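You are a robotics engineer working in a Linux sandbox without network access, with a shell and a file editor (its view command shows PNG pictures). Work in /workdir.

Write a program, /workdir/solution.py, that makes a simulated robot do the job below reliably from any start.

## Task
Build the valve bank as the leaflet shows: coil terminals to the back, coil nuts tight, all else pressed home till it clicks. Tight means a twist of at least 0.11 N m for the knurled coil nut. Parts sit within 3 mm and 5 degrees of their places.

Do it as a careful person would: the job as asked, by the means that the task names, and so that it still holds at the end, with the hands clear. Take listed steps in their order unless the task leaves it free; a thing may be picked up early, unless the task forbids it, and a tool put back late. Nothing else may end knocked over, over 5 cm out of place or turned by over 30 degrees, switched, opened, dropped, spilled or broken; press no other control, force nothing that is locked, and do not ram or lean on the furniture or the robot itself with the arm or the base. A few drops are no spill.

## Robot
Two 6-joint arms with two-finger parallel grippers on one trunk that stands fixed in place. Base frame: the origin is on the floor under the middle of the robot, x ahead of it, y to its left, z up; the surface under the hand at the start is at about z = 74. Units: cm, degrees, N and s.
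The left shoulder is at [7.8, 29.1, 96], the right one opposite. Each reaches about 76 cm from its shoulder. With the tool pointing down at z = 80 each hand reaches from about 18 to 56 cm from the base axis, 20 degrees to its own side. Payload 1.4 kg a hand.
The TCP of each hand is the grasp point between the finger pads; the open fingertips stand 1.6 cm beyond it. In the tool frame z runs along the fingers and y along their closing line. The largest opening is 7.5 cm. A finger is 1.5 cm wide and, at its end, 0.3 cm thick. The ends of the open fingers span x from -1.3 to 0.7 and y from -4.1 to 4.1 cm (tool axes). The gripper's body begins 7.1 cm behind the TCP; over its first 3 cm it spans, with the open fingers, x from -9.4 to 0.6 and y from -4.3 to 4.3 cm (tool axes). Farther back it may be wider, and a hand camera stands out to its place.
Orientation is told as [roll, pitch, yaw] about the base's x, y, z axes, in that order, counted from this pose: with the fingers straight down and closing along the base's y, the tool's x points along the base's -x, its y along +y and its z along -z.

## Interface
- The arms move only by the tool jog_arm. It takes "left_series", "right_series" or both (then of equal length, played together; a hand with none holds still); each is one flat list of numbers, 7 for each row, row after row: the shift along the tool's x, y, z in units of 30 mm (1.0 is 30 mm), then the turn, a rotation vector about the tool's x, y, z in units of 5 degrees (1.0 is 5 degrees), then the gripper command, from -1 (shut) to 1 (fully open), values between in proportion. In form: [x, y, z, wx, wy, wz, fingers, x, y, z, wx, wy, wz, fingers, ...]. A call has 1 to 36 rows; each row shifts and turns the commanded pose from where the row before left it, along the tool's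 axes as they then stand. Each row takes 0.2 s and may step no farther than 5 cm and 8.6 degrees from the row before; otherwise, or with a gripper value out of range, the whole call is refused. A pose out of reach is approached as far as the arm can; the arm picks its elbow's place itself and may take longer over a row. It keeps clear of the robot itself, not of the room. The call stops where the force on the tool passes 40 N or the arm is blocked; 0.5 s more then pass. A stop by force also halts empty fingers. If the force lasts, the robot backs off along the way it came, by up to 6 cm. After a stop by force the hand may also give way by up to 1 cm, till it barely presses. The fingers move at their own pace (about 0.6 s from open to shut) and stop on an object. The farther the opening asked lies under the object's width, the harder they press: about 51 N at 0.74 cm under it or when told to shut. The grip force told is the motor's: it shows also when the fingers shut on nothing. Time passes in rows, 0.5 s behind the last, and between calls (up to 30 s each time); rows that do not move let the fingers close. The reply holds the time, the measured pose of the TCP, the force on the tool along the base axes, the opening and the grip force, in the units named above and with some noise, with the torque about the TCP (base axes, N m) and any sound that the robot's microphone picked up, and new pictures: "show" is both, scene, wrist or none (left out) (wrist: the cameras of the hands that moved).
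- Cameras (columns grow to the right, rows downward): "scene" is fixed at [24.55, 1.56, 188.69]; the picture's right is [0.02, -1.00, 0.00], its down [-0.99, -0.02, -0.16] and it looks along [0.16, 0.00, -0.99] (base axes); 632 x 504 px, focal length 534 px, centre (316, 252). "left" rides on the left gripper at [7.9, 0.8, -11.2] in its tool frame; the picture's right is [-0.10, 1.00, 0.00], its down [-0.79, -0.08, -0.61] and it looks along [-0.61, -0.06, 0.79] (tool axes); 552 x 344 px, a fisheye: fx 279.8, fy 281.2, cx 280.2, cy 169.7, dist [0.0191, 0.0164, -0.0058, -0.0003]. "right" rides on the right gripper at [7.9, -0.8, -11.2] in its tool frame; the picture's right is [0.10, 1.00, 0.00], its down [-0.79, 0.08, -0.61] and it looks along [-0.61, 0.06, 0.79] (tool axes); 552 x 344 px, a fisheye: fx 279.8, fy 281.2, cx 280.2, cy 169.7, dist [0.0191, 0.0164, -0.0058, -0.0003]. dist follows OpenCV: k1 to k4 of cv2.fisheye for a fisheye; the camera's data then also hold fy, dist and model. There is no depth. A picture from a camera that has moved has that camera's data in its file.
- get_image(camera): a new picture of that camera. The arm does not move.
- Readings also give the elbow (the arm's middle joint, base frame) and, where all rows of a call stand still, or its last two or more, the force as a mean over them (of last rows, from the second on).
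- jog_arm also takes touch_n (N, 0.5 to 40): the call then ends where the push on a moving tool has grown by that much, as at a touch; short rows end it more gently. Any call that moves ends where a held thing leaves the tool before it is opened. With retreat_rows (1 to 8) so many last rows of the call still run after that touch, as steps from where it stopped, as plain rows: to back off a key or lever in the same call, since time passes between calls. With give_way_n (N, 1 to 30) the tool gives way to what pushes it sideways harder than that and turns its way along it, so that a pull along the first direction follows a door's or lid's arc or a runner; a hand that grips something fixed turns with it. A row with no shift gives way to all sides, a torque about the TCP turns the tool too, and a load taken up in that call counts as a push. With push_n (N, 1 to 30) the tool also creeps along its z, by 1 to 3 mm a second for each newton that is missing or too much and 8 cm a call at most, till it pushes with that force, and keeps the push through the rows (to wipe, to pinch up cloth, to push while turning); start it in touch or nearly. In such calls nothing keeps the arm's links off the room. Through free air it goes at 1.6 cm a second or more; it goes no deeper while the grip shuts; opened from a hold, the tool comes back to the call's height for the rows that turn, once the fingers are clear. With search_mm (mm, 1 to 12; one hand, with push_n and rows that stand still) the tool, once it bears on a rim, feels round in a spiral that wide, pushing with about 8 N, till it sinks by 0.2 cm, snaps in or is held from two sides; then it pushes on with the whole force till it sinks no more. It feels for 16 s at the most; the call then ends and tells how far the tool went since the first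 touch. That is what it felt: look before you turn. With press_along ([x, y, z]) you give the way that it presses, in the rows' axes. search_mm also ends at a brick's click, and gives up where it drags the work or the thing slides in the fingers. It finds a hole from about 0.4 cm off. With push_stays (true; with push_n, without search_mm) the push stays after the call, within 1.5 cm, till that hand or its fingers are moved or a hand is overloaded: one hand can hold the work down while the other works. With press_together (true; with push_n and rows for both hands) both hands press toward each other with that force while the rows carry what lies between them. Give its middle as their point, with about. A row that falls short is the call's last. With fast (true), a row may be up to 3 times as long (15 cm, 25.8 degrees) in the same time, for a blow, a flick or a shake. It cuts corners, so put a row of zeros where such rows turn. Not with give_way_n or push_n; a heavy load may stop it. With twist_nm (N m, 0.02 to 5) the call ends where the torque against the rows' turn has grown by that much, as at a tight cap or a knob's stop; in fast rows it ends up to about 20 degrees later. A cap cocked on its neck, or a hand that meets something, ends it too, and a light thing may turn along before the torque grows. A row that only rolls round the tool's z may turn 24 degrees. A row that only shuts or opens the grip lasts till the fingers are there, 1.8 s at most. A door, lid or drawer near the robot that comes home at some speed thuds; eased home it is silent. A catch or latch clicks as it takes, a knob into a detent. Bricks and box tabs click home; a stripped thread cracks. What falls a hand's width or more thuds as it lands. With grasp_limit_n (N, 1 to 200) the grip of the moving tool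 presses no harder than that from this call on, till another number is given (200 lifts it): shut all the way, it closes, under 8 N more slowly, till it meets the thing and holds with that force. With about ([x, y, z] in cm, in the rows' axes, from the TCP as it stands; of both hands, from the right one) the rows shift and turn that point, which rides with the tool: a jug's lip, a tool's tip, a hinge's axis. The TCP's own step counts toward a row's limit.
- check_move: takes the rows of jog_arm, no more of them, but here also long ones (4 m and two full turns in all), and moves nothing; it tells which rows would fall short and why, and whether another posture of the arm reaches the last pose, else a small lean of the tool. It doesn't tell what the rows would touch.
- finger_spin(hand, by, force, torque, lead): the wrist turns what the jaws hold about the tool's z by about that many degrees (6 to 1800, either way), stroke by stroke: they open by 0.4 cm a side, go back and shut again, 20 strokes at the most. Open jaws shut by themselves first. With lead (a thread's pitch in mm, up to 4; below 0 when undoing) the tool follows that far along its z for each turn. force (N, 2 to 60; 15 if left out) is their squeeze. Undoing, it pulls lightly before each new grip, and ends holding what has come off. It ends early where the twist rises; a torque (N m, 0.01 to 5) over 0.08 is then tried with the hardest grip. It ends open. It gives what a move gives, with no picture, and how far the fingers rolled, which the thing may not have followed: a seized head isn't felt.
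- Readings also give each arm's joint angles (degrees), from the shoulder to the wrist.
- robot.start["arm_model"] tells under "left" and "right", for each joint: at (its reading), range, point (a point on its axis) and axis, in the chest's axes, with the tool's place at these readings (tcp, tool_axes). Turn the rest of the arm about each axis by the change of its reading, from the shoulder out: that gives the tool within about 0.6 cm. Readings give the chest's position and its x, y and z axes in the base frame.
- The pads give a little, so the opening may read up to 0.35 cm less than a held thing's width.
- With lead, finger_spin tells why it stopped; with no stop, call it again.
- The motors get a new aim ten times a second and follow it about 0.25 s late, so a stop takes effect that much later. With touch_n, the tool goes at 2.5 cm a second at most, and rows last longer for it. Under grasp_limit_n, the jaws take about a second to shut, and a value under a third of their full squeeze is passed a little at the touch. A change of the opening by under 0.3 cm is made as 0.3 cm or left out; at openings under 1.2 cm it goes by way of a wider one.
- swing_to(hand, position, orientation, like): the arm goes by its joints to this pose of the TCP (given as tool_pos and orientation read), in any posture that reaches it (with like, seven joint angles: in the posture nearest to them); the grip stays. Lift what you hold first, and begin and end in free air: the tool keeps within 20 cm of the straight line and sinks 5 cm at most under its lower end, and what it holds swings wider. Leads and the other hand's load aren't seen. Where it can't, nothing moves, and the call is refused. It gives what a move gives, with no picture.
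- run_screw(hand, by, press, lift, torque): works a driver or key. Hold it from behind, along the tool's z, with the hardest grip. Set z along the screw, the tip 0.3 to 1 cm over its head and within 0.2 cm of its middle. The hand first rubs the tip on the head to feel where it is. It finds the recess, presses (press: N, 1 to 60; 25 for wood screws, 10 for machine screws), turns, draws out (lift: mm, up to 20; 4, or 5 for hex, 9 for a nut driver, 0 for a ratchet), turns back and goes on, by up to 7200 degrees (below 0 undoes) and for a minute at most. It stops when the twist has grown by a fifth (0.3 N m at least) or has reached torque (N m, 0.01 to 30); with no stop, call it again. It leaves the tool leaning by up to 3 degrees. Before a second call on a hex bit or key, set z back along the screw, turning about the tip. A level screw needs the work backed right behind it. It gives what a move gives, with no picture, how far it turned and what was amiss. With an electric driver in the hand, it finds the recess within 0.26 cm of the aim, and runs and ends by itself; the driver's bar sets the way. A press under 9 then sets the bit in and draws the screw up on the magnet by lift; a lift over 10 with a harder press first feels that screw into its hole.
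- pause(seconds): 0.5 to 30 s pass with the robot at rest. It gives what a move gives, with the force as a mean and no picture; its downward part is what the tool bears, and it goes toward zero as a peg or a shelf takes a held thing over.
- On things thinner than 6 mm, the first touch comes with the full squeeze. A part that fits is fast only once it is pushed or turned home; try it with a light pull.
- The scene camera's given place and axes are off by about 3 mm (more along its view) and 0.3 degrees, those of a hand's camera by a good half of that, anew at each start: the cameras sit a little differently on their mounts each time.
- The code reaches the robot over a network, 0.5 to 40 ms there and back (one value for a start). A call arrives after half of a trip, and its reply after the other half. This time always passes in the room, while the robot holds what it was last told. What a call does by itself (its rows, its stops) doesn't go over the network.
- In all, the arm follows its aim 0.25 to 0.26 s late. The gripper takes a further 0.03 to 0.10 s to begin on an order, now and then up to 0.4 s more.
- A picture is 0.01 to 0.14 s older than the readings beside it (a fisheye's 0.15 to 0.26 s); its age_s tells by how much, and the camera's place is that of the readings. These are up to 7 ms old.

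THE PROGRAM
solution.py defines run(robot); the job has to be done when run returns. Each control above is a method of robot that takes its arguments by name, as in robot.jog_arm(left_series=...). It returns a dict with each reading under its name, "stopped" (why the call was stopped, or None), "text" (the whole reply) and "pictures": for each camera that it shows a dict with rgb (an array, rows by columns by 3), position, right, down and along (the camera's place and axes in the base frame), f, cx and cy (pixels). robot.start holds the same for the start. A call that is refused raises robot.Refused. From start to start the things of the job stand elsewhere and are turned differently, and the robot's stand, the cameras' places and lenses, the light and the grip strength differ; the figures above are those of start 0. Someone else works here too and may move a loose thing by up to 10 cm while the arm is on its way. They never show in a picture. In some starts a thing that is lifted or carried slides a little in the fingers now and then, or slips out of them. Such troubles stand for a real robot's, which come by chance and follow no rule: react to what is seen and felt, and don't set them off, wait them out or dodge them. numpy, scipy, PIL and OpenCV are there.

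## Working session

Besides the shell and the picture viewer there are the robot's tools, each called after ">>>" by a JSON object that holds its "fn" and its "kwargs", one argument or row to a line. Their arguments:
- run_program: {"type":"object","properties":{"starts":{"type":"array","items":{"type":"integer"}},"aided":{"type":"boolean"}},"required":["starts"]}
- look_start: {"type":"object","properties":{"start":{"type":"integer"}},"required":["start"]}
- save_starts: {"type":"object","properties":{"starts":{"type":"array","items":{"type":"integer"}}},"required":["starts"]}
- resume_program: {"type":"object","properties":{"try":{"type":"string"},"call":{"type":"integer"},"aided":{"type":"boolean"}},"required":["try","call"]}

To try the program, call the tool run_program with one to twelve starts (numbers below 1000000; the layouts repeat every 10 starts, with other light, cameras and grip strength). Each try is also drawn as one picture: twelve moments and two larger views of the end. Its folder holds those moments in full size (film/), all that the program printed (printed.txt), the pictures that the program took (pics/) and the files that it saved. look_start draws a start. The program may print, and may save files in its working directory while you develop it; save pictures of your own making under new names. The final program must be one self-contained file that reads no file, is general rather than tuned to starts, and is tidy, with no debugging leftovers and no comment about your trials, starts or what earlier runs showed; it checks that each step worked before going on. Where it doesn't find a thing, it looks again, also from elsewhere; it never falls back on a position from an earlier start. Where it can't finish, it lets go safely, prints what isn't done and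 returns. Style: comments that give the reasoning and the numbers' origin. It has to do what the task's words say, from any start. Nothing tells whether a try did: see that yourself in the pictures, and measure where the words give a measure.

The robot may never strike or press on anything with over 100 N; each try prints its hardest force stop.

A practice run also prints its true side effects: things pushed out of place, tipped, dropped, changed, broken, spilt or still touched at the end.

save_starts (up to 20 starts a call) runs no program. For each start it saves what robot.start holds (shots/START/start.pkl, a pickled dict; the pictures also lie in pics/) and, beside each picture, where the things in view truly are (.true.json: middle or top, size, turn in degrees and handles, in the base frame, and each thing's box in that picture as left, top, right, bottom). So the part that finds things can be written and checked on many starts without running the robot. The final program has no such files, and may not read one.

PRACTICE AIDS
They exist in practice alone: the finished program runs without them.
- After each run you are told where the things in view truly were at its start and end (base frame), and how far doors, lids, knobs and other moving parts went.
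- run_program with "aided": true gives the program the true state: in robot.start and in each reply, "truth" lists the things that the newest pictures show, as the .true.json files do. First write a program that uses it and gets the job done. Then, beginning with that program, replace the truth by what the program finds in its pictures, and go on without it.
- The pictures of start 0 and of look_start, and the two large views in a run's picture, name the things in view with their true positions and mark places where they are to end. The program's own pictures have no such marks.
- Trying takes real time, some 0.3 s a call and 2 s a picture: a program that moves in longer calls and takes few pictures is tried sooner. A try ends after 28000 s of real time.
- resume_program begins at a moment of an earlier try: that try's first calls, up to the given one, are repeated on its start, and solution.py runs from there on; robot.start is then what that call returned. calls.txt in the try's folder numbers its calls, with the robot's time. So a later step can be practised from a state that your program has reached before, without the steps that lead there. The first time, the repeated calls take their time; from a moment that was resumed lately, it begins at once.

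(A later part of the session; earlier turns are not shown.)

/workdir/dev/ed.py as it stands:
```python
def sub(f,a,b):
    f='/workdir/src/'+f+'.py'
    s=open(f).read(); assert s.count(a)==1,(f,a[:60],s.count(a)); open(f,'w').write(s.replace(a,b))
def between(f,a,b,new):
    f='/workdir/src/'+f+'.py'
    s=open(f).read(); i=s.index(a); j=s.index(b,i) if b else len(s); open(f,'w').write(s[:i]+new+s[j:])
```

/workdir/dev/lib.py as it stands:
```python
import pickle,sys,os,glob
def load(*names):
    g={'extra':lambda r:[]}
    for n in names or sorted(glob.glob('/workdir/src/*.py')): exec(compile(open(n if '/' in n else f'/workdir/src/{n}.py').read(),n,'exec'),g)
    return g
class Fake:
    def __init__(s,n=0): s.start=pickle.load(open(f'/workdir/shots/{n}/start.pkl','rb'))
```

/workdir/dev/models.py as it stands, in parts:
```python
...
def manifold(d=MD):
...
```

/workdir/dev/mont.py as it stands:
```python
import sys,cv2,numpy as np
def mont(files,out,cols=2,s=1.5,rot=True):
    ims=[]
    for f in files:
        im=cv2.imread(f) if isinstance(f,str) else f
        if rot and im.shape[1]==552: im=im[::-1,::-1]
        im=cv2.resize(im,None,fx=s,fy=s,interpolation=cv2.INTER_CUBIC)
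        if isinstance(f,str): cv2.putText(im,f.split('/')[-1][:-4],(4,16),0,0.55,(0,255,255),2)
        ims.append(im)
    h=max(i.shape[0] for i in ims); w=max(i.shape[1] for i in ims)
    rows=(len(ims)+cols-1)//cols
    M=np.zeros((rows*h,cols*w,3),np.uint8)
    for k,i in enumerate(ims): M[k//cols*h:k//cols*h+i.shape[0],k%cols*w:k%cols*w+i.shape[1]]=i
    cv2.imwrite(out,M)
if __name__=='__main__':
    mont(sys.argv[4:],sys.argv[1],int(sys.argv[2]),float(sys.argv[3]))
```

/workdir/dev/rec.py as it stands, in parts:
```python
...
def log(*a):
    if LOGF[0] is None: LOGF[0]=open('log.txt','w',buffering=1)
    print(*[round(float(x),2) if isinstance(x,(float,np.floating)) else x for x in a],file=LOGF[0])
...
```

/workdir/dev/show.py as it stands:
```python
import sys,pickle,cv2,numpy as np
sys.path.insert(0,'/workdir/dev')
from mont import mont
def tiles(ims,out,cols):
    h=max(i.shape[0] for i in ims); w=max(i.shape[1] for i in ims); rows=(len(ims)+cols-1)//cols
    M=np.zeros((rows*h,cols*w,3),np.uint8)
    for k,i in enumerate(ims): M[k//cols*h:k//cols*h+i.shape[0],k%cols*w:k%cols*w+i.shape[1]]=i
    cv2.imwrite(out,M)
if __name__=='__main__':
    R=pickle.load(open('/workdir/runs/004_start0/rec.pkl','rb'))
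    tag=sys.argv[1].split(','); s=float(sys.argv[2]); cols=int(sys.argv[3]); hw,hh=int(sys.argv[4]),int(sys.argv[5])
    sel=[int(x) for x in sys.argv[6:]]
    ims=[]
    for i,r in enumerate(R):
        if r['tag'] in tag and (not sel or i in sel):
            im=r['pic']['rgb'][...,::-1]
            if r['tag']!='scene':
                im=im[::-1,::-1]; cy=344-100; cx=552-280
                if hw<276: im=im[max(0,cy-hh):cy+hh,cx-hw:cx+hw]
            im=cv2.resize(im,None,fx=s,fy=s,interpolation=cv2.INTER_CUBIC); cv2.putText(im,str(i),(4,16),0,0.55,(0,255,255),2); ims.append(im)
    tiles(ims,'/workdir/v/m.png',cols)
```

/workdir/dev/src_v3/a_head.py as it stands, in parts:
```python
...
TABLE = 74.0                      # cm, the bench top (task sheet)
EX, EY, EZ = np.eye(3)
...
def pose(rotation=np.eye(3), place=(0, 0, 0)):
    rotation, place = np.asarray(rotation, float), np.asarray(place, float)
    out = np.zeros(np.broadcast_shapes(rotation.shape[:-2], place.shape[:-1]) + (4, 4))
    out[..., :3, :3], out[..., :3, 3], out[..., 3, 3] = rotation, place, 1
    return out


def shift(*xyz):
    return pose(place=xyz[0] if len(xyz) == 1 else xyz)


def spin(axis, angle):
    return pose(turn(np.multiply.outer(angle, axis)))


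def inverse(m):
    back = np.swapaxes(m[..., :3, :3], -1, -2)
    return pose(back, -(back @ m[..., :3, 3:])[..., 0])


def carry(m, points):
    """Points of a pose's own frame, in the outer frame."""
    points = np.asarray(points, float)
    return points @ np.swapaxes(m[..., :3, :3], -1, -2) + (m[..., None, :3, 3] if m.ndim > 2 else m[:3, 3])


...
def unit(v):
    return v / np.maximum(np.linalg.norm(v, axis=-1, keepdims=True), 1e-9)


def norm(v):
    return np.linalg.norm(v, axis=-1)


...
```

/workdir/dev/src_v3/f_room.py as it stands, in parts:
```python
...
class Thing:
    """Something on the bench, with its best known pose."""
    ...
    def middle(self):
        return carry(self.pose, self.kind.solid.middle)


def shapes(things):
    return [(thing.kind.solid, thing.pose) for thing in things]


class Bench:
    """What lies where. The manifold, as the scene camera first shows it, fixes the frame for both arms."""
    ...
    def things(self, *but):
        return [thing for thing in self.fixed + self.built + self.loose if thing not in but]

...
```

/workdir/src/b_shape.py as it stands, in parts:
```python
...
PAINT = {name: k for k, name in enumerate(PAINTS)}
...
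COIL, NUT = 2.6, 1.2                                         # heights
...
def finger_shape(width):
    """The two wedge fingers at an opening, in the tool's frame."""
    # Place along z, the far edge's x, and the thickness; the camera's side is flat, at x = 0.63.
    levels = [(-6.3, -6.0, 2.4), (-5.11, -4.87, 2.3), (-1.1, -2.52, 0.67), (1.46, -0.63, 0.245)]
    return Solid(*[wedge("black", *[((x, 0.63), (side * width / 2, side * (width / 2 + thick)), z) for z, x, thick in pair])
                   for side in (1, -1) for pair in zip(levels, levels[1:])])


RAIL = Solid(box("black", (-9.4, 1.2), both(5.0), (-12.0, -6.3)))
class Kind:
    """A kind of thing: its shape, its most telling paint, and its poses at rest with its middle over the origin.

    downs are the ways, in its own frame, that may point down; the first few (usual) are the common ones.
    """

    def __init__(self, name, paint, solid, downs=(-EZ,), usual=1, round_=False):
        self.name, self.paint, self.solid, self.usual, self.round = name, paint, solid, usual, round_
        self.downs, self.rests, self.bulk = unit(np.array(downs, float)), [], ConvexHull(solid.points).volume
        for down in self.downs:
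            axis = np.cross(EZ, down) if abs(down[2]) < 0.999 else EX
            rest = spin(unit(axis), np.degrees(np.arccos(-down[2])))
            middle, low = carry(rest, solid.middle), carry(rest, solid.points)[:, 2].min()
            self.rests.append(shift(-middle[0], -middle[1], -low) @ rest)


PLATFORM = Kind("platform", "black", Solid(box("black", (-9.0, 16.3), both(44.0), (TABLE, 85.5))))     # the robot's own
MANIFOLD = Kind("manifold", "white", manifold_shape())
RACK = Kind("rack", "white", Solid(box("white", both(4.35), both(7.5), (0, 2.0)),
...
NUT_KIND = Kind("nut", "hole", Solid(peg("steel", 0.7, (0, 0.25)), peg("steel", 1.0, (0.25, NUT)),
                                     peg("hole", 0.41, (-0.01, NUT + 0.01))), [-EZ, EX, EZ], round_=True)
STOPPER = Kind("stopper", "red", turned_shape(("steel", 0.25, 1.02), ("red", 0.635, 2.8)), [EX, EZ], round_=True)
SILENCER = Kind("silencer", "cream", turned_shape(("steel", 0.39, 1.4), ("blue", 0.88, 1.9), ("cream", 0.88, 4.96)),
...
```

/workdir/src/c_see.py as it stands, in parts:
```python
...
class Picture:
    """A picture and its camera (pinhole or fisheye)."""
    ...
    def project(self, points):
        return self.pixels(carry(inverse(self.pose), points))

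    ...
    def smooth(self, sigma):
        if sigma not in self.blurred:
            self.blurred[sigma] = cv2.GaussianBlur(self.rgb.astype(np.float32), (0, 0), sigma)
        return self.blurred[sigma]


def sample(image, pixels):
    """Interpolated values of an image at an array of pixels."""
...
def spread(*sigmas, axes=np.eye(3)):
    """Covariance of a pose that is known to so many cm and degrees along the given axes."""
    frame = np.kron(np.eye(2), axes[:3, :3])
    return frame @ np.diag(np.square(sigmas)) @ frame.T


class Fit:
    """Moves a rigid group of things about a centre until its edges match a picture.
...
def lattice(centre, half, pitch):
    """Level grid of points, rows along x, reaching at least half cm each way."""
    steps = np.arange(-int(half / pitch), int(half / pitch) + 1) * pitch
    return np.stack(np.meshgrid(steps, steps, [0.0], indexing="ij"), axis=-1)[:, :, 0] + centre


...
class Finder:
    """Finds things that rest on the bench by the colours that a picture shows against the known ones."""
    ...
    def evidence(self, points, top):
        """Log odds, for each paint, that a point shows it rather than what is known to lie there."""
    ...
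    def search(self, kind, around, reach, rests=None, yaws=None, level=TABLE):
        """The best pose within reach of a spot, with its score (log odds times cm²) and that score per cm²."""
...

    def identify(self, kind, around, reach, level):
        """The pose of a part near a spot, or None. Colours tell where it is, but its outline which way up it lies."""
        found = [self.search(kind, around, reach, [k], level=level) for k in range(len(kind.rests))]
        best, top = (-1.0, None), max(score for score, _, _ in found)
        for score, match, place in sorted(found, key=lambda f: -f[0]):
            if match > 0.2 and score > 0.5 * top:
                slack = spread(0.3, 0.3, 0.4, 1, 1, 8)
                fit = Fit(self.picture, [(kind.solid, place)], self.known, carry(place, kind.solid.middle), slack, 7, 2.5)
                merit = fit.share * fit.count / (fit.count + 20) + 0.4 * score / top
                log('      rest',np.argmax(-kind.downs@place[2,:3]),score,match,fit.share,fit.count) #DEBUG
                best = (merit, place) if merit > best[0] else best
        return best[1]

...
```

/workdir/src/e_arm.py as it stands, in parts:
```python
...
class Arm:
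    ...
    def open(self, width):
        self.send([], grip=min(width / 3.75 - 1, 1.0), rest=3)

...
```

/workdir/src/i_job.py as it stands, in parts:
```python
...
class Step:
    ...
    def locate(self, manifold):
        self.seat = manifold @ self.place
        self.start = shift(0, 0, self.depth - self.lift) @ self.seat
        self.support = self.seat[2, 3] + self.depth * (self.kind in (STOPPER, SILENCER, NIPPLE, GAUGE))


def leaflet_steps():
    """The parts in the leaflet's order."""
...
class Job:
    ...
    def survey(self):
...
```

View /workdir/v/m.png

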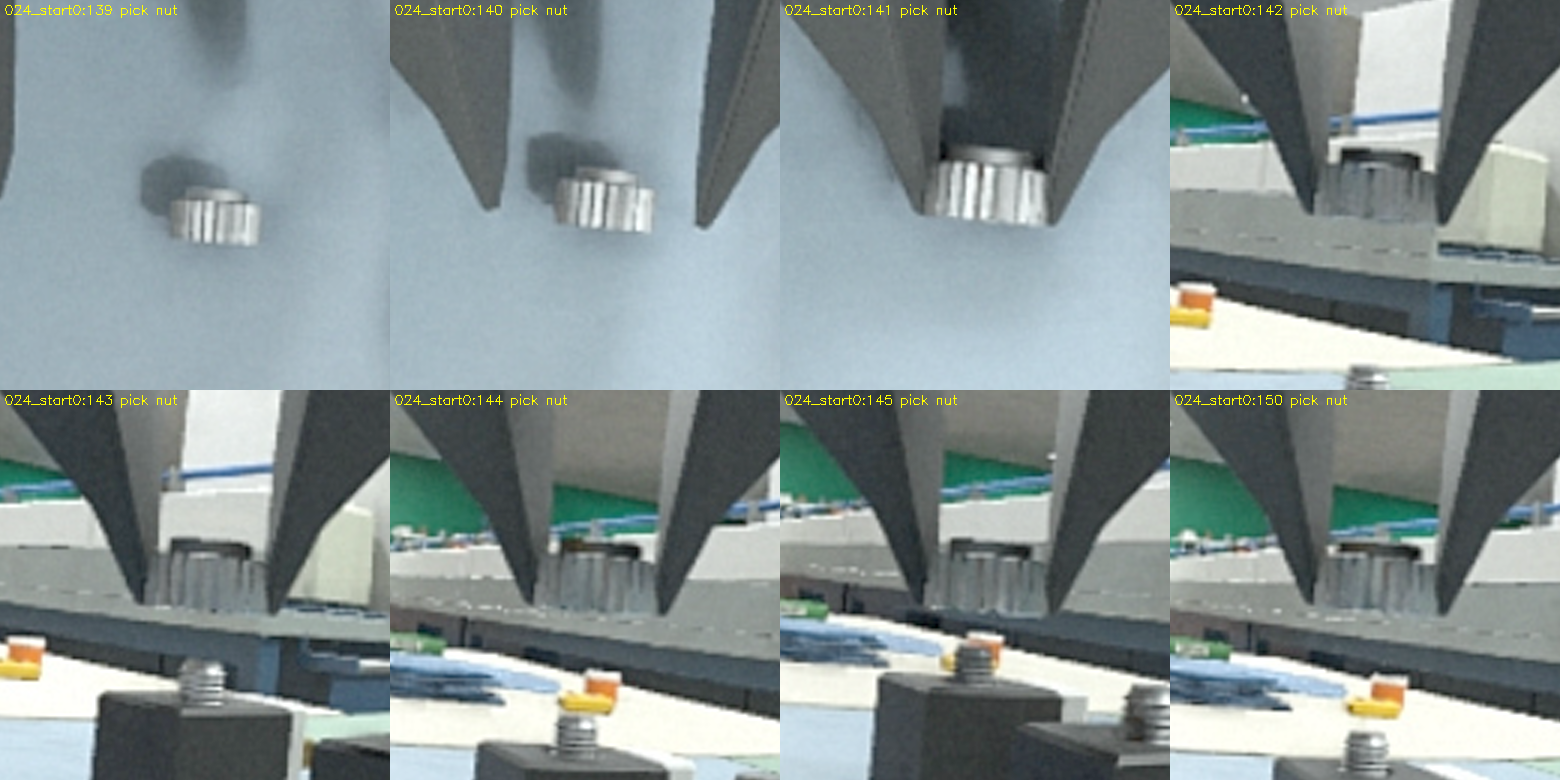

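```bash
cd /workdir/dev; cat > n1.py <<'E'
from lib import *
import re,time
G=load(); OUT=[]; G['log']=lambda *a:OUT.append(a); globals().update(G)
np.set_printoptions(precision=2,suppress=True,linewidth=200)
FL=shift(0,0,NUT/2)@spin(EX,180)@shift(0,0,-NUT/2)
kind=NUT_KIND
for run in sys.argv[1:]:
  for d in sorted(glob.glob('/workdir/runs/'+run+'*')):
    R=pickle.load(open(d+'/rec.pkl','rb')); L=open(d+'/log.txt').read().split('\n')
    for l in L:
        m=re.match(r'   pick (.*) [LR] \[(.*?)\]',l)
        if m: name,mid=m[1],np.array(m[2].split(),float)
        if l.startswith('    look'): k=int(l.split()[1])
        if l.startswith('      find nut') and R[k]['tag'].startswith('pick'):
            r=R[k]; P=Picture({**r['pic'],'rgb':cv2.imdecode(np.frombuffer(r['pic']['rgb'],np.uint8),1)},r['pose'])
            F=Finder(P,[(finger_shape(r['width']),r['tool']),(RAIL,r['tool'])],lambda p:(np.abs(p[...,0]-54)<36)&(np.abs(p[...,1]+10)<55))
            s=''
            for j in range(3):
                score,match,place=F.search(kind,mid,2.0,[j],level=TABLE)
                s+=f' | r{j} s{score:.1f} m{match:.2f}'
                for p in (place,place@FL)[:1+(j==1)]:
                    fit=Fit(P,[(kind.solid,p)],F.known,carry(p,kind.solid.middle),spread(0.3,0.3,0.4,1,1,8),7,2.5)
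                    s+=f' f{fit.share:.2f}/{fit.count}'+(f'({p[0,2]:.1f},{p[1,2]:.1f})' if j==1 else '')
            T=r['truth']; T=T['things'] if isinstance(T,dict) else T
            tr=[(x['centre'][2],x['tilt']) for x in T or [] if norm(np.array(x['centre'])[:2]-mid[:2])<2]
            print(d[-10:],k,tr,f"el{np.degrees(np.arcsin(unit(P.pose[:3,3]-mid)[2])):.0f}",s)
E
python3 n1.py 024 022
```

```text
024_start0 131 [(74.6, 0)] el49  | r0 s12.3 m2.53 f0.68/85 | r1 s8.3 m1.75 f0.49/87(-1.0,-0.3) f0.31/96(1.0,0.3) | r2 s8.5 m1.83 f0.44/97
024_start0 135 [(74.6, 0)] el24  | r0 s6.1 m0.75 f0.78/103 | r1 s-3.9 m-0.40 f0.23/83(-0.9,0.5) f0.24/90(0.9,-0.5) | r2 s2.6 m0.34 f0.35/120
024_start0 139 [(75.1, 90)] el88  | r0 s-1.0 m-0.30 f0.25/50 | r1 s3.4 m1.51 f0.60/51(-0.0,-1.0) f0.54/57(0.0,1.0) | r2 s-0.6 m-0.19 f0.24/50
024_start0 178 [] el65  | r0 s9.7 m2.48 f0.19/55 | r1 s5.0 m1.53 f0.16/79(-1.0,0.3) f0.13/70(1.0,-0.3) | r2 s6.8 m1.73 f0.16/54
024_start0 188 [(74.6, 0)] el40  | r0 s12.6 m2.25 f0.76/91 | r1 s6.0 m1.03 f0.42/88(-0.5,-0.9) f0.41/105(0.5,0.9) | r2 s8.1 m1.51 f0.49/101
024_start0 214 [(74.6, 0)] el41  | r0 s11.4 m2.09 f0.76/89 | r1 s6.3 m1.09 f0.45/88(-0.0,-1.0) f0.36/106(0.0,1.0) | r2 s6.8 m1.29 f0.38/105
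024_start0 217 [(74.6, 0)] el48  | r0 s13.3 m2.69 f0.75/87 | r1 s8.1 m1.67 f0.64/87(-0.5,0.9) f0.36/94(0.5,-0.9) | r2 s8.1 m1.70 f0.52/97
024_start0 249 [] el47  | r0 s11.6 m2.51 f0.37/71 | r1 s7.7 m1.80 f0.43/88(0.3,-1.0) f0.34/80(-0.3,1.0) | r2 s8.7 m1.97 f0.46/82
024_start0 252 [] el79  | r0 s8.3 m2.38 f0.19/51 | r1 s4.5 m1.67 f0.25/53(-0.0,-1.0) f0.42/47(0.0,1.0) | r2 s5.5 m1.64 f0.21/51
024_start0 271 [(74.6, 90)] el59  | r0 s-0.7 m-0.17 f0.08/72 | r1 s3.3 m1.16 f0.11/66(0.9,0.5) f0.02/59(-0.9,-0.5) | r2 s0.1 m0.03 f0.08/79
024_start0 355 [(74.6, 0)] el49  | r0 s10.2 m2.07 f0.45/88 | r1 s6.2 m1.39 f0.22/88(0.9,0.5) f0.19/100(-0.9,-0.5) | r2 s6.7 m1.43 f0.29/99
024_start0 385 [] el38  | r0 s-0.4 m-0.07 f0.18/85 | r1 s2.9 m0.49 f0.17/91(1.0,-0.3) f0.17/82(-1.0,0.3) | r2 s-0.7 m-0.12 f0.12/95
024_start1 109 [(74.6, 0)] el42  | r0 s10.8 m1.97 f0.73/88 | r1 s6.8 m1.22 f0.48/89(-1.0,0.0) f0.30/105(1.0,0.0) | r2 s7.4 m1.39 f0.37/104
024_start1 130 [(74.6, 0)] el24  | r0 s1.1 m0.14 f0.60/96 | r1 s-4.7 m-0.72 f0.26/77(0.9,-0.5) f0.26/84(-0.9,0.5) | r2 s0.2 m0.02 f0.32/112
024_start1 131 [(74.6, 0)] el40  | r0 s9.4 m1.66 f0.65/88 | r1 s6.2 m1.07 f0.28/90(0.5,0.9) f0.33/105(-0.5,-0.9) | r2 s5.5 m1.05 f0.37/101
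024_start1 170 [(74.6, 0)] el40  | r0 s12.3 m2.17 f0.75/91 | r1 s7.5 m1.27 f0.39/87(-0.5,-0.9) f0.39/101(0.5,0.9) | r2 s8.2 m1.51 f0.46/100
024_start1 196 [] el73  | r0 s9.4 m2.58 f0.19/49 | r1 s4.3 m1.45 f0.27/64(-0.0,-1.0) f0.25/82(0.0,1.0) | r2 s6.3 m1.74 f0.19/49
024_start8 122 [(74.6, 0)] el48  | r0 s13.5 m2.70 f0.76/88 | r1 s7.8 m1.66 f0.39/88(-0.7,0.7) f0.32/98(0.7,-0.7) | r2 s8.2 m1.72 f0.38/101
024_start8 144 [(74.6, 0)] el47  | r0 s13.5 m2.66 f0.82/88 | r1 s9.2 m1.89 f0.68/87(-1.0,0.3) f0.33/98(1.0,-0.3) | r2 s8.3 m1.70 f0.38/100
024_start8 163 [(74.6, 0)] el55  | r0 s1.8 m0.38 f0.47/79 | r1 s2.4 m0.58 f0.23/90(-0.3,1.0) f0.21/98(0.3,-1.0) | r2 s1.2 m0.27 f0.30/94
024_start9 111 [(74.6, 0)] el48  | r0 s9.2 m1.83 f0.59/89 | r1 s6.1 m1.26 f0.43/88(-1.0,-0.3) f0.22/100(1.0,0.3) | r2 s6.6 m1.36 f0.29/106
024_start9 130 [(74.6, 0)] el53  | r0 s15.3 m3.32 f0.67/84 | r1 s8.1 m1.92 f0.32/87(-1.0,0.3) f0.26/98(1.0,-0.3) | r2 s10.5 m2.32 f0.44/98
024_start9 149 [(74.6, 0)] el54  | r0 s13.0 m2.83 f0.69/84 | r1 s7.3 m1.74 f0.35/86(-1.0,0.3) f0.17/99(1.0,-0.3) | r2 s8.7 m1.93 f0.46/99
024_start9 169 [(74.6, 0)] el41  | r0 s0.0 m0.00 f0.06/86 | r1 s0.0 m0.00 f0.03/113(1.0,0.0) f0.03/82(-1.0,-0.0) | r2 s0.0 m0.00 f0.06/93
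024_start9 172 [(74.6, 0)] el41  | r0 s0.2 m0.03 f0.30/87 | r1 s0.2 m0.05 f0.28/84(-1.0,-0.3) f0.11/115(1.0,0.3) | r2 s0.1 m0.02 f0.30/97
022_start2 11 [(74.6, 0)] el49  | r0 s9.0 m1.82 f0.62/86 | r1 s6.4 m1.36 f0.46/84(-0.9,-0.5) f0.26/91(0.9,0.5) | r2 s6.6 m1.39 f0.41/92
022_start2 95 [(74.6, 0)] el48  | r0 s14.7 m2.92 f0.76/83 | r1 s8.5 m1.75 f0.61/86(-1.0,0.0) f0.36/93(1.0,0.0) | r2 s9.5 m2.00 f0.50/94
022_start2 116 [(74.6, 0)] el37  | r0 s11.4 m1.94 f0.78/88 | r1 s3.7 m0.58 f0.28/84(-0.3,-1.0) f0.31/95(0.3,1.0) | r2 s7.4 m1.32 f0.52/102
022_start2 138 [(74.6, 0)] el48  | r0 s15.1 m3.02 f0.79/88 | r1 s9.1 m1.90 f0.55/87(-0.5,-0.9) f0.30/96(0.5,0.9) | r2 s9.8 m2.06 f0.53/94
022_start2 163 [(74.6, 0)] el47  | r0 s17.2 m3.39 f0.44/86 | r1 s8.8 m1.79 f0.35/87(-0.3,1.0) f0.15/95(0.3,-1.0) | r2 s11.1 m2.33 f0.23/99
022_start3 92 [(74.6, 0)] el35  | r0 s3.2 m0.53 f0.72/104 | r1 s-2.1 m-0.34 f0.10/97(-1.0,-0.3) f0.14/111(1.0,0.3) | r2 s2.6 m0.45 f0.42/113
022_start3 112 [(74.6, 0)] el39  | r0 s13.5 m2.42 f0.74/92 | r1 s6.9 m1.19 f0.38/90(-0.0,-1.0) f0.32/106(0.0,1.0) | r2 s8.6 m1.60 f0.44/106
022_start3 137 [(74.6, 0)] el38  | r0 s10.9 m1.90 f0.46/89 | r1 s15.0 m2.44 f0.34/109(1.0,0.0) f0.37/87(-1.0,-0.0) | r2 s7.6 m1.41 f0.38/97
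022_start3 160 [(74.6, 0)] el33  | r0 s8.9 m1.43 f0.56/104 | r1 s2.1 m0.30 f0.19/94(-1.0,0.3) f0.17/115(1.0,-0.3) | r2 s6.0 m1.00 f0.37/114
022_start7 153 [(74.6, 0)] el49  | r0 s12.2 m2.52 f0.62/86 | r1 s7.7 m1.64 f0.41/84(-0.9,-0.5) f0.25/95(0.9,0.5) | r2 s8.6 m1.82 f0.34/99
022_start7 173 [(74.6, 0)] el48  | r0 s14.1 m2.83 f0.57/84 | r1 s8.6 m1.79 f0.43/83(0.0,1.0) f0.24/91(-0.0,-1.0) | r2 s9.7 m2.05 f0.42/93
022_start7 193 [(74.6, 0)] el55  | r0 s14.3 m3.16 f0.68/80 | r1 s7.3 m1.75 f0.37/88(-1.0,0.0) f0.27/99(1.0,0.0) | r2 s9.6 m2.15 f0.44/96
022_start8 127 [(74.6, 0)] el48  | r0 s12.7 m2.53 f0.82/88 | r1 s7.9 m1.66 f0.54/88(-0.9,0.5) f0.31/94(0.9,-0.5) | r2 s7.6 m1.58 f0.54/101
022_start8 149 [(74.6, 0)] el47  | r0 s13.8 m2.73 f0.79/88 | r1 s8.5 m1.73 f0.68/88(-0.9,0.5) f0.39/94(0.9,-0.5) | r2 s8.4 m1.75 f0.51/97
022_start8 169 [(74.6, 0)] el55  | r0 s1.4 m0.30 f0.50/81 | r1 s1.5 m0.36 f0.20/97(0.5,-0.9) f0.32/87(-0.5,0.9) | r2 s1.1 m0.24 f0.31/94
```

```bash
cd /workdir/dev; cat > n2.py <<'E'
from lib import *
import re,time
G=load(); OUT=[]; G['log']=lambda *a:OUT.append(a); globals().update(G)
np.set_printoptions(precision=2,suppress=True,linewidth=200)
FL=shift(0,0,NUT/2)@spin(EX,180)@shift(0,0,-NUT/2)
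kind=NUT_KIND
for run in sys.argv[1:]:
  for d in sorted(glob.glob('/workdir/runs/'+run+'*')):
    R=pickle.load(open(d+'/rec.pkl','rb')); s=''
    for k,r in enumerate(R):
        if 'nut' in r['tag'] and r['side']!='scene' and 1.8<r['width']<2.15 and k+1<len(R) and R[k+1].get('held') is not None:
            P=Picture({**r['pic'],'rgb':cv2.imdecode(np.frombuffer(r['pic']['rgb'],np.uint8),1)},r['pose'])
            own=[(finger_shape(r['width']),r['tool']),(RAIL,r['tool'])]
            place=r['tool']@R[k+1]['held']; o=[]
            for p in (place,place@FL):
                pads = np.linalg.inv(spread(9, 0.04, 9, 0.5, 20, 0.5, axes=r['tool']))
                fit=Fit(P,[(kind.solid,p)],own,carry(p,kind.solid.middle),np.linalg.inv(np.linalg.inv(spread(0.15,0.15,0.2,3,3,3))+pads),8,2)
                o.append(fit.share)
            s+=f' {k}:{o[0]*100:.0f}/{o[1]*100:.0f}'
    print(d[-10:],s)
E
python3 n2.py 024 022
```

```text
024_start0  133:46/78 137:41/47 141:58/70 142:40/69 143:75/80 144:39/65 145:58/83 146:65/86 147:50/52 148:63/86 149:69/87 150:31/61 151:67/88 152:42/58 153:64/81 154:68/85 190:86/37 191:78/39 192:91/39 219:73/35 220:81/45 221:84/46 222:79/43 357:71/38 358:78/45 359:73/43 360:74/40
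024_start1  111:80/29 112:82/35 113:67/27 133:68/33 134:92/37 135:84/39 136:87/37 172:77/30 173:84/33 174:83/42 175:87/34
024_start8  124:98/59 125:88/55 126:82/48 127:84/48 146:96/57 147:74/44 148:79/48 165:62/43 166:70/46 167:64/43
024_start9  113:74/33 114:83/51 115:75/34 132:82/51 133:65/41 134:55/28 151:86/51 152:70/30 153:69/40 154:70/39 174:56/29 175:80/39 176:82/34
022_start2  13:45/29 97:84/47 98:72/44 99:75/35 118:73/29 119:82/33 120:79/29 140:96/55 141:85/46 142:73/37 143:74/37 144:74/38 165:64/28 166:93/50 167:81/40
022_start3  94:64/30 95:97/31 96:96/29 97:96/29 114:79/31 115:89/44 116:86/38 139:92/30 140:91/32 141:86/35 142:87/38 162:57/27 163:76/32 164:80/31 165:83/30
022_start7  155:76/32 156:70/32 157:52/34 158:53/32 175:54/25 176:81/43 177:78/44 178:78/43 195:83/47 196:73/29 197:61/30 198:65/30
022_start8  129:98/59 130:89/55 131:80/51 132:76/40 151:100/54 152:73/41 153:75/32 154:72/33 171:59/40 172:78/48 173:78/35 174:75/52 175:72/38 176:79/53
```

```bash
cd /workdir/dev; grep -n "survey\|found\|SNAG" ../runs/024_start0/log.txt | awk '/survey/{print;next} /nut|SNAG/{print}' | sed -n 1,80p | cut -c1-150; cat s10.py | head -40
```

```text
1:    look 0 survey
16:   found nut [ 58.99 -19.25  74.61] 3.61 0
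17:   found nut [ 36.94 -34.99  74.61] 3.06 0
18:   found nut [ 26.89 -32.15  74.61] 2.92 0
19:   found nut [ 42.34 -46.99  74.61] 2.6 0
112:SNAG blue valve Snag('the part slipped out of the fingers') ['fetch', 'set_down', 'travel', 'check_load']
113:    look 14 survey
128:   found nut [ 58.99 -19.25  74.61] 3.54 0
129:   found nut [ 36.94 -34.99  74.61] 3.08 0
130:   found nut [ 26.89 -32.15  74.61] 2.89 0
131:   found nut [ 42.34 -46.99  74.61] 2.48 0
149:SNAG blue valve Snag('the part is not where it was') ['bring_forward', 'fetch', 'approach', 'confirm']
150:    look 18 survey
165:   found nut [ 58.99 -19.25  74.61] 3.63 0
166:   found nut [ 36.94 -34.99  74.61] 3.08 0
167:   found nut [ 42.34 -46.99  74.61] 2.61 0
168:   found nut [ 26.89 -32.15  74.61] 2.85 0
204:    look 22 survey
219:   found nut [ 58.99 -19.25  74.61] 3.54 0
220:   found nut [ 36.94 -34.99  74.61] 3.03 0
221:   found nut [ 26.89 -32.15  74.61] 2.91 0
222:   found nut [ 42.34 -46.99  74.61] 2.61 0
869:SNAG coil on the green valve Snag('a finger has landed on something') ['place', 'place', 'fetch', 'grasp']
870:    look 95 survey
879:   found nut [ 58.99 -19.25  74.61] 3.57 0
880:   found nut [ 36.94 -34.99  74.61] 3.03 0
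881:   found nut [ 26.89 -32.15  74.61] 2.91 0
882:   found nut [ 42.34 -46.99  74.61] 2.47 0
1003:SNAG coil on the yellow valve Snag('the part slipped out of the fingers') ['insert', 'offer', 'travel', 'check_load']
1004:    look 108 survey
1012:   found nut [ 58.99 -19.25  74.61] 3.5 0
1013:   found nut [ 36.94 -34.99  74.61] 2.88 0
1014:   found nut [ 42.34 -46.99  74.61] 2.44 0
1015:   found nut [ 26.89 -32.15  74.61] 2.67 0
1427:SNAG nut on the blue valve Snag('the part does not find its seat') ['attempt', '<lambda>', 'place', 'insert']
1433:    look 156 survey
1439:   found nut [ 36.94 -34.99  74.61] 2.92 0
1440:   found nut [ 42.34 -46.99  74.61] 2.52 0
1441:   found nut [ 26.89 -32.15  74.61] 2.75 0
1442:   found nut [47.89 -0.06 78.11] 1.36 0
1454:SNAG nut on the blue valve Snag('the part is not where it was') ['place', 'bring_forward', 'make_way', 'confirm']
1455:    look 159 survey
1461:   found nut [ 36.94 -34.99  74.61] 3.06 0
1462:   found nut [ 42.34 -46.99  74.61] 2.54 0
1463:   found nut [ 26.89 -32.15  74.61] 2.73 0
1464:   found nut [47.87 -4.99 78.11] 1.29 0
1476:SNAG nut on the blue valve Snag('the part is not where it was') ['place', 'bring_forward', 'make_way', 'confirm']
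1477:    look 162 survey
1483:   found nut [ 36.94 -34.99  74.61] 3.02 0
1484:   found nut [ 26.89 -32.15  74.61] 2.87 0
1485:   found nut [ 42.34 -46.99  74.61] 2.42 0
1486:   found nut [49.25  4.77 78.11] 1.25 0
1502:SNAG nut on the blue valve Snag('the part is not where it was') ['place', 'bring_forward', 'make_way', 'confirm']
1503:    look 165 survey
1509:   found nut [ 36.94 -34.99  74.61] 2.97 0
1510:   found nut [ 42.34 -46.99  74.61] 2.52 0
1511:   found nut [ 26.89 -32.15  74.61] 2.49 0
1512:   found nut [44.77 -0.03 78.5 ] 1.05 1
1537:    look 168 survey
1543:   found nut [ 26.89 -32.15  74.61] 2.83 0
1544:   found nut [ 36.94 -34.99  74.61] 2.85 0
1545:   found nut [ 42.34 -46.99  74.61] 2.5 0
1546:   found nut [45.17  4.77 78.11] 1.26 0
1562:SNAG nut on the blue valve Snag('the part is not where it was') ['place', 'bring_forward', 'make_way', 'confirm']
1563:    look 171 survey
1569:   found nut [ 36.94 -34.99  74.61] 2.91 0
1570:   found nut [ 42.34 -46.99  74.61] 2.45 0
1571:   found nut [ 26.89 -32.15  74.61] 2.68 0
1572:   found nut [45.07 -0.03 78.5 ] 0.96 1
1591:SNAG nut on the blue valve Snag('the part is not where it was') ['place', 'bring_forward', 'make_way', 'confirm']
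1592:    look 174 survey
1598:   found nut [ 36.94 -34.99  74.61] 2.86 0
1599:   found nut [ 42.34 -46.99  74.61] 2.48 0
1600:   found nut [ 26.89 -32.15  74.61] 2.65 0
1601:   found nut [44.77 -4.87 78.5 ] 0.54 1
1613:SNAG nut on the blue valve Snag('the part is not where it was') ['place', 'bring_forward', 'make_way', 'confirm']
1614:    look 177 survey
1620:   found nut [ 36.94 -34.99  74.61] 2.89 0
1621:   found nut [ 42.34 -46.99  74.61] 2.55 0
1622:   found nut [ 26.89 -32.15  74.61] 2.71 0
from lib import *
from show import tiles
globals().update(load('a_head','b_shape','c_see'))
ims=[]
for n in (0,1,3,6):
    p=Picture(pickle.load(open(f'../runs/007_start{n}/rec.pkl','rb'))[0]['pic']); im=np.ascontiguousarray(p.rgb[...,::-1]); print(p.pose[:3,3])
    for z,c in ((76,(0,0,255)),(82,(0,255,0)),(90,(255,0,0))):
        for y in (-46,46):
            for x in (16,18,20): cv2.circle(im,tuple(np.rint(p.project([x,y,z])).astype(int)),2,c,-1)
    ims.append(im)
tiles(ims,'../v/m.png',2)
```

```bash
cd /workdir/dev; cat > sv.py <<'E'
# offline surveys: sv.py RUN_startN:idx ...
from lib import *
import re,time
G=load(); OUT=[]; G['log']=lambda *a:OUT.append(a); globals().update(G)
np.set_printoptions(precision=1,suppress=True,linewidth=200)
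def pic(r): return Picture({**r['pic'],'rgb':cv2.imdecode(np.frombuffer(r['pic']['rgb'],np.uint8),1)},r.get('pose'))
C={}
def state(run,idx):
    d=glob.glob('/workdir/runs/'+run+'*')[0]
    if d not in C: R=pickle.load(open(d+'/rec.pkl','rb')); C[d]=R,Bench(pic(R[0]))
    R,B=C[d]; steps=leaflet_steps(); B.built=[]; B.loose=[]; B.mirages=[]
    for s in steps: s.locate(B.manifold.pose)
    for l in open(d+'/log.txt'):
        if l.startswith(f'    look {idx} '): break
        m=re.match(r'    pressed (.*) True (True|False)',l)
        if m:
            s=next(s for s in steps if s.name==m[1])
            if not s.thing: s.thing=Thing(s.kind,s.seat); B.built.append(s.thing)
    return R,B,steps
def truth(r):
    T=r['truth']; T=T['things'] if isinstance(T,dict) else T
    return T or []
if __name__=='__main__':
  for a in sys.argv[1:]:
    run,idx=a.split(':'); R,B,steps=state(run,int(idx)); OUT.clear(); t0=time.time()
    B.survey(pic(R[int(idx)]),[s.kind for s in steps if not s.thing])
    print(a,round(time.time()-t0,1),' | '.join(f"{o[1][:6]} {o[2]} {o[3]} r{o[4]}" for o in OUT if 'found' in o[0] and (os.environ.get('A') or o[1]=='nut')))
E
cat > n3.py <<'E'
from sv import *
from show import tiles
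ims=[]
for run,idx,xy in (('024_start0',156,(36.1,-0.6)),('024_start0',216,(27.4,-32.2)),('024_start1',157,(66.8,-10.4))):
    R,B,steps=state(run,idx); P=pic(R[idx]); B.survey(P,[s.kind for s in steps if not s.thing])
    B.loose=[t for t in B.loose if t.middle[2]<77]
    F=Finder(P,shapes(B.things()),B.covers); c=B.manifold.pose[:3,3]+[4,0,0]
    pts=lattice([c[0],c[1],TABLE+1.2],60,0.3); E=F.evidence(pts,TABLE+9)
    for paint in ('steel','white','cream'):
        odds=np.maximum(E[PAINT[paint]],0); rich=np.subtract(*[ndimage.gaussian_filter(odds, NUT_KIND.solid.radius * k) for k in (1.2, 4)])
        peaks = sorted(np.argwhere((rich == ndimage.maximum_filter(rich, 5)) & (rich > 0.05)),key=lambda p:-rich[tuple(p)])
        print(paint,[(tuple(pts[i,j,:2].round()),round(float(rich[i,j]),2),'***'*int(norm(pts[i,j,:2]-xy)<1.5)) for i,j in peaks[:6]].__repr__().replace('np.float64',''))
    for k in range(3): print(k,F.search(NUT_KIND,xy,1.0,[k])[:2])
    im=sample(P.smooth(0.5),P.project(pts)).astype(np.uint8)[::-1,::-1,::-1]; ims.append(cv2.resize(np.ascontiguousarray(im[60:340]),None,fx=1.9,fy=1.9))
    e=np.clip(E[PAINT['steel']]*40+128,0,255).astype(np.uint8)[::-1,::-1][60:340]; ims.append(cv2.resize(cv2.cvtColor(np.ascontiguousarray(e),cv2.COLOR_GRAY2BGR),None,fx=1.9,fy=1.9))
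tiles(ims,'../v/m.png',2)
E
python3 n3.py
```

```text
steel [(((36.0), (-1.0)), 1.1, '***'), (((46.0), (5.0)), 1.05, ''), (((50.0), (5.0)), 0.99, ''), (((47.0), (-0.0)), 0.95, ''), (((50.0), (0.0)), 0.75, ''), (((50.0), (-5.0)), 0.63, '')]
white [(((61.0), (-38.0)), 0.74, ''), (((36.0), (-1.0)), 0.62, '***'), (((64.0), (-26.0)), 0.62, ''), (((65.0), (-26.0)), 0.61, ''), (((66.0), (-32.0)), 0.6, ''), (((83.0), (-39.0)), 0.6, '')]
cream [(((48.0), (-5.0)), 1.25, ''), (((49.0), (-0.0)), 0.86, ''), (((45.0), (-1.0)), 0.49, ''), (((45.0), (-6.0)), 0.39, ''), (((51.0), (-19.0)), 0.36, ''), (((51.0), (14.0)), 0.33, '')]
0 (np.float64(-4.145288891548554), np.float64(-1.2544728813441932))
1 (np.float64(0.915420427993122), np.float64(0.3720119476318359))
2 (np.float64(-2.9612784693196406), np.float64(-0.8898493592168244))
steel [(((46.0), (5.0)), 1.11, ''), (((36.0), (-1.0)), 1.06, ''), (((47.0), (-0.0)), 0.99, ''), (((50.0), (5.0)), 0.97, ''), (((47.0), (-5.0)), 0.83, ''), (((50.0), (-0.0)), 0.74, '')]
white [(((61.0), (-39.0)), 0.76, ''), (((36.0), (-1.0)), 0.7, ''), (((66.0), (-32.0)), 0.67, ''), (((65.0), (-25.0)), 0.62, ''), (((83.0), (-38.0)), 0.48, ''), (((42.0), (-47.0)), 0.31, '')]
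cream [(((49.0), (-5.0)), 1.32, ''), (((49.0), (-1.0)), 0.88, ''), (((45.0), (-1.0)), 0.49, ''), (((51.0), (-19.0)), 0.34, ''), (((47.0), (-17.0)), 0.32, ''), (((51.0), (14.0)), 0.32, '')]
0 (np.float64(-7.948320494337628), np.float64(-2.133063742199784))
1 (np.float64(-0.8315601205017528), np.float64(-0.33474444263386277))
2 (np.float64(-5.347787677024569), np.float64(-1.4534499830501093))
steel [(((66.0), (-10.0)), 1.49, '***'), (((55.0), (5.0)), 1.1, ''), (((55.0), (0.0)), 0.91, ''), (((52.0), (5.0)), 0.85, ''), (((76.0), (-28.0)), 0.73, ''), (((52.0), (9.0)), 0.71, '')]
white [(((66.0), (-10.0)), 1.34, '***'), (((83.0), (-31.0)), 0.64, ''), (((76.0), (-28.0)), 0.64, ''), (((84.0), (-31.0)), 0.59, ''), (((78.0), (-29.0)), 0.59, ''), (((86.0), (-32.0)), 0.54, '')]
cream [(((52.0), (0.0)), 1.14, ''), (((55.0), (-5.0)), 1.0, ''), (((50.0), (-0.0)), 0.79, ''), (((52.0), (-5.0)), 0.77, ''), (((54.0), (0.0)), 0.6, ''), (((66.0), (-10.0)), 0.42, '***')]
0 (np.float64(-0.45641193389901463), np.float64(-0.11456017213709213))
1 (np.float64(3.2860203461279696), np.float64(1.2299599898488898))
2 (np.float64(-0.44735166914307584), np.float64(-0.11228603026446171))
```

View /workdir/v/m.png

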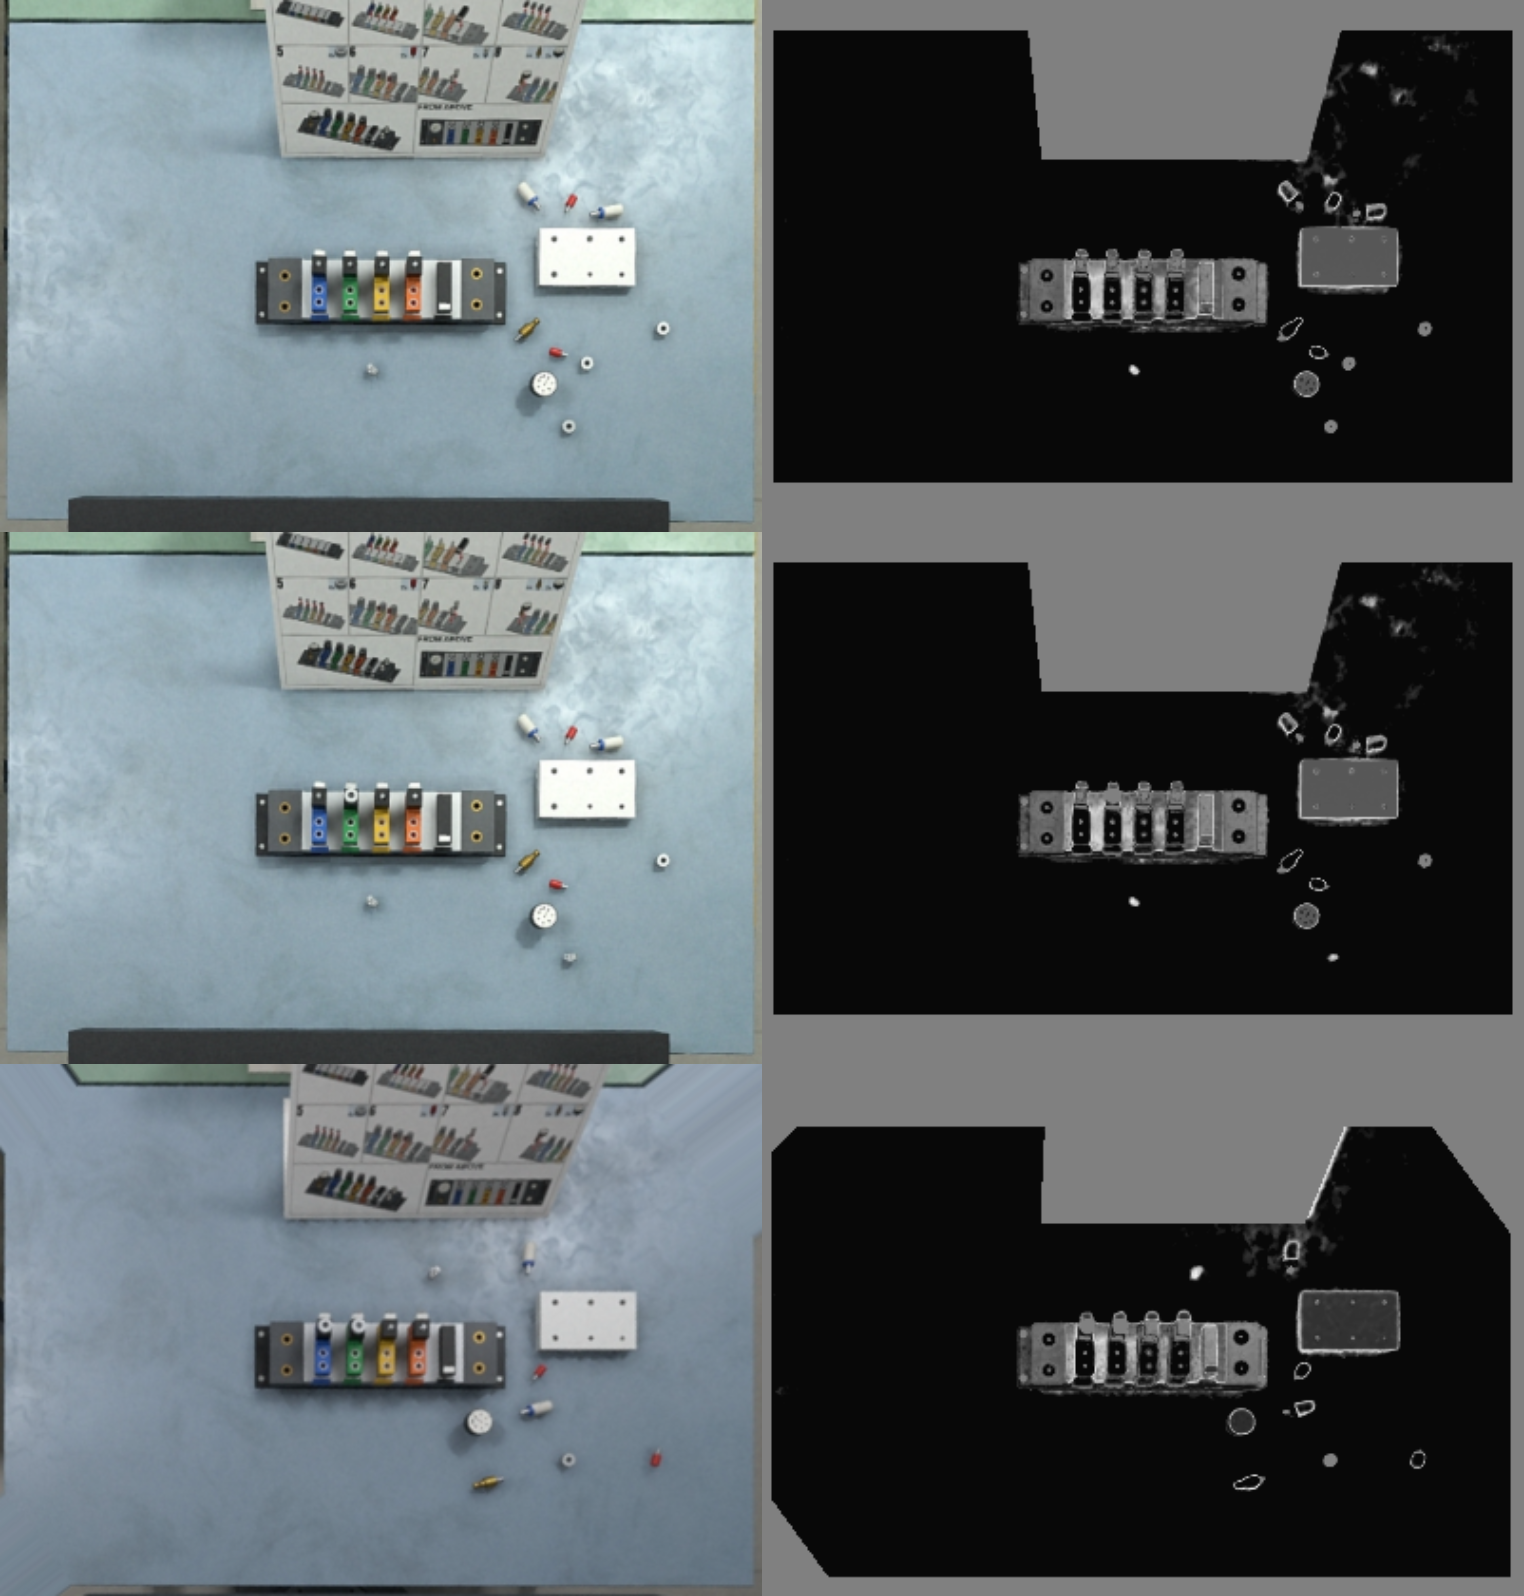

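```bash
cd /workdir; cp -r src dev/src_v4; PYTHONPATH=dev python3 - <<'E'
from ed import *
# ---- shapes
sub('b_shape','''    """A kind of thing: its shape, its most telling paint, and its poses at rest with its middle over the origin.
''','''    """A kind of thing: its shape, its most telling paint, and its poses at rest with its middle over the origin.
''')
sub('b_shape','''            self.rests.append(shift(-middle[0], -middle[1], -low) @ rest)
''','''            self.rests.append(shift(-middle[0], -middle[1], -low) @ rest)

    def rest_of(self, place):
        return int(np.argmax(-self.downs @ place[2, :3]))
''')
sub('b_shape','''STOPPER = Kind(''','''OVER = shift(0, 0, NUT) @ spin(EX, 180)                      # turns a nut over, so that its collar is on the other side
STOPPER = Kind(''')
# ---- seeing
between('c_see','    def identify(',None,'''    def identify(self, thing, reach, level):
        """The pose of a part near where it was, or None. Colours tell where it is, but its outline which way up it lies."""
        kind = thing.kind
        found = [self.search(kind, thing.middle, reach, [k], level=level) for k in range(len(kind.rests))]
        best, top = (-1.0, None), max(score for score, _, _ in found)
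        for score, match, place in sorted(found, key=lambda f: -f[0]):
            if match > 0.2 and score > 0.5 * top:
                if kind is NUT_KIND and kind.rest_of(place) == 1 and place[:3, 2] @ thing.pose[:3, 2] < 0:
                    place = place @ OVER                # on its edge it looks the same either way round
                slack = spread(0.3, 0.3, 0.4, 1, 1, 8)
                fit = Fit(self.picture, [(kind.solid, place)], self.known, carry(place, kind.solid.middle), slack, 7, 2.5)
                as_before = place[:3, 2] @ thing.pose[:3, 2] > 0.9 and kind.rest_of(thing.pose @ inverse(thing.pose) @ place) == kind.rest_of(thing.pose)
                merit = fit.share * fit.count / (fit.count + 20) + 0.4 * score / top + 0.07 * as_before
                log('      rest',kind.rest_of(place),score,match,fit.share,fit.count) #DEBUG
                best = (merit, place) if merit > best[0] else best
        return best[1]

    def seeds(self, paint, radius, centre, reach):
        """The spots of about a radius that are richest in a paint, best first."""
        points = lattice([centre[0], centre[1], TABLE + 1.2], reach, 0.3)
        odds = np.maximum(self.evidence(points, TABLE + 9)[PAINT[paint]], 0)
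        # Taking off the wider surroundings keeps patches of glare from ranking high.
        rich = np.subtract(*[ndimage.gaussian_filter(odds, radius * k) for k in (1.2, 4)])
        peaks = np.argwhere((rich == ndimage.maximum_filter(rich, 5)) & (rich > 0.05))
        return [points[i, j] for i, j in sorted(peaks, key=lambda p: -rich[tuple(p)])]
''')
E
grep -n "def rest_of" -A3 src/b_shape.py; grep -n "argmax(-kind.downs\|argmax(-" src/*.py
```

```text
163:    def rest_of(self, place):
164-        return int(np.argmax(-self.downs @ place[2, :3]))
165-
166-
src/b_shape.py:164:        return int(np.argmax(-self.downs @ place[2, :3]))
src/f_room.py:94:                log('   found',kind.name,thing.middle,round(match,2),np.argmax(-kind.downs@place[2,:3])) #DEBUG
src/g_plan.py:207:        rest = np.argmax(-kind.downs @ now[2, :3])
src/h_hand.py:16:    rest = kind.rests[np.argmax(-kind.downs @ place[2, :3])]
src/h_hand.py:161:            log('      find',kind.name,guess,np.argmax(-kind.downs@place[2,:3])) #DEBUG
```

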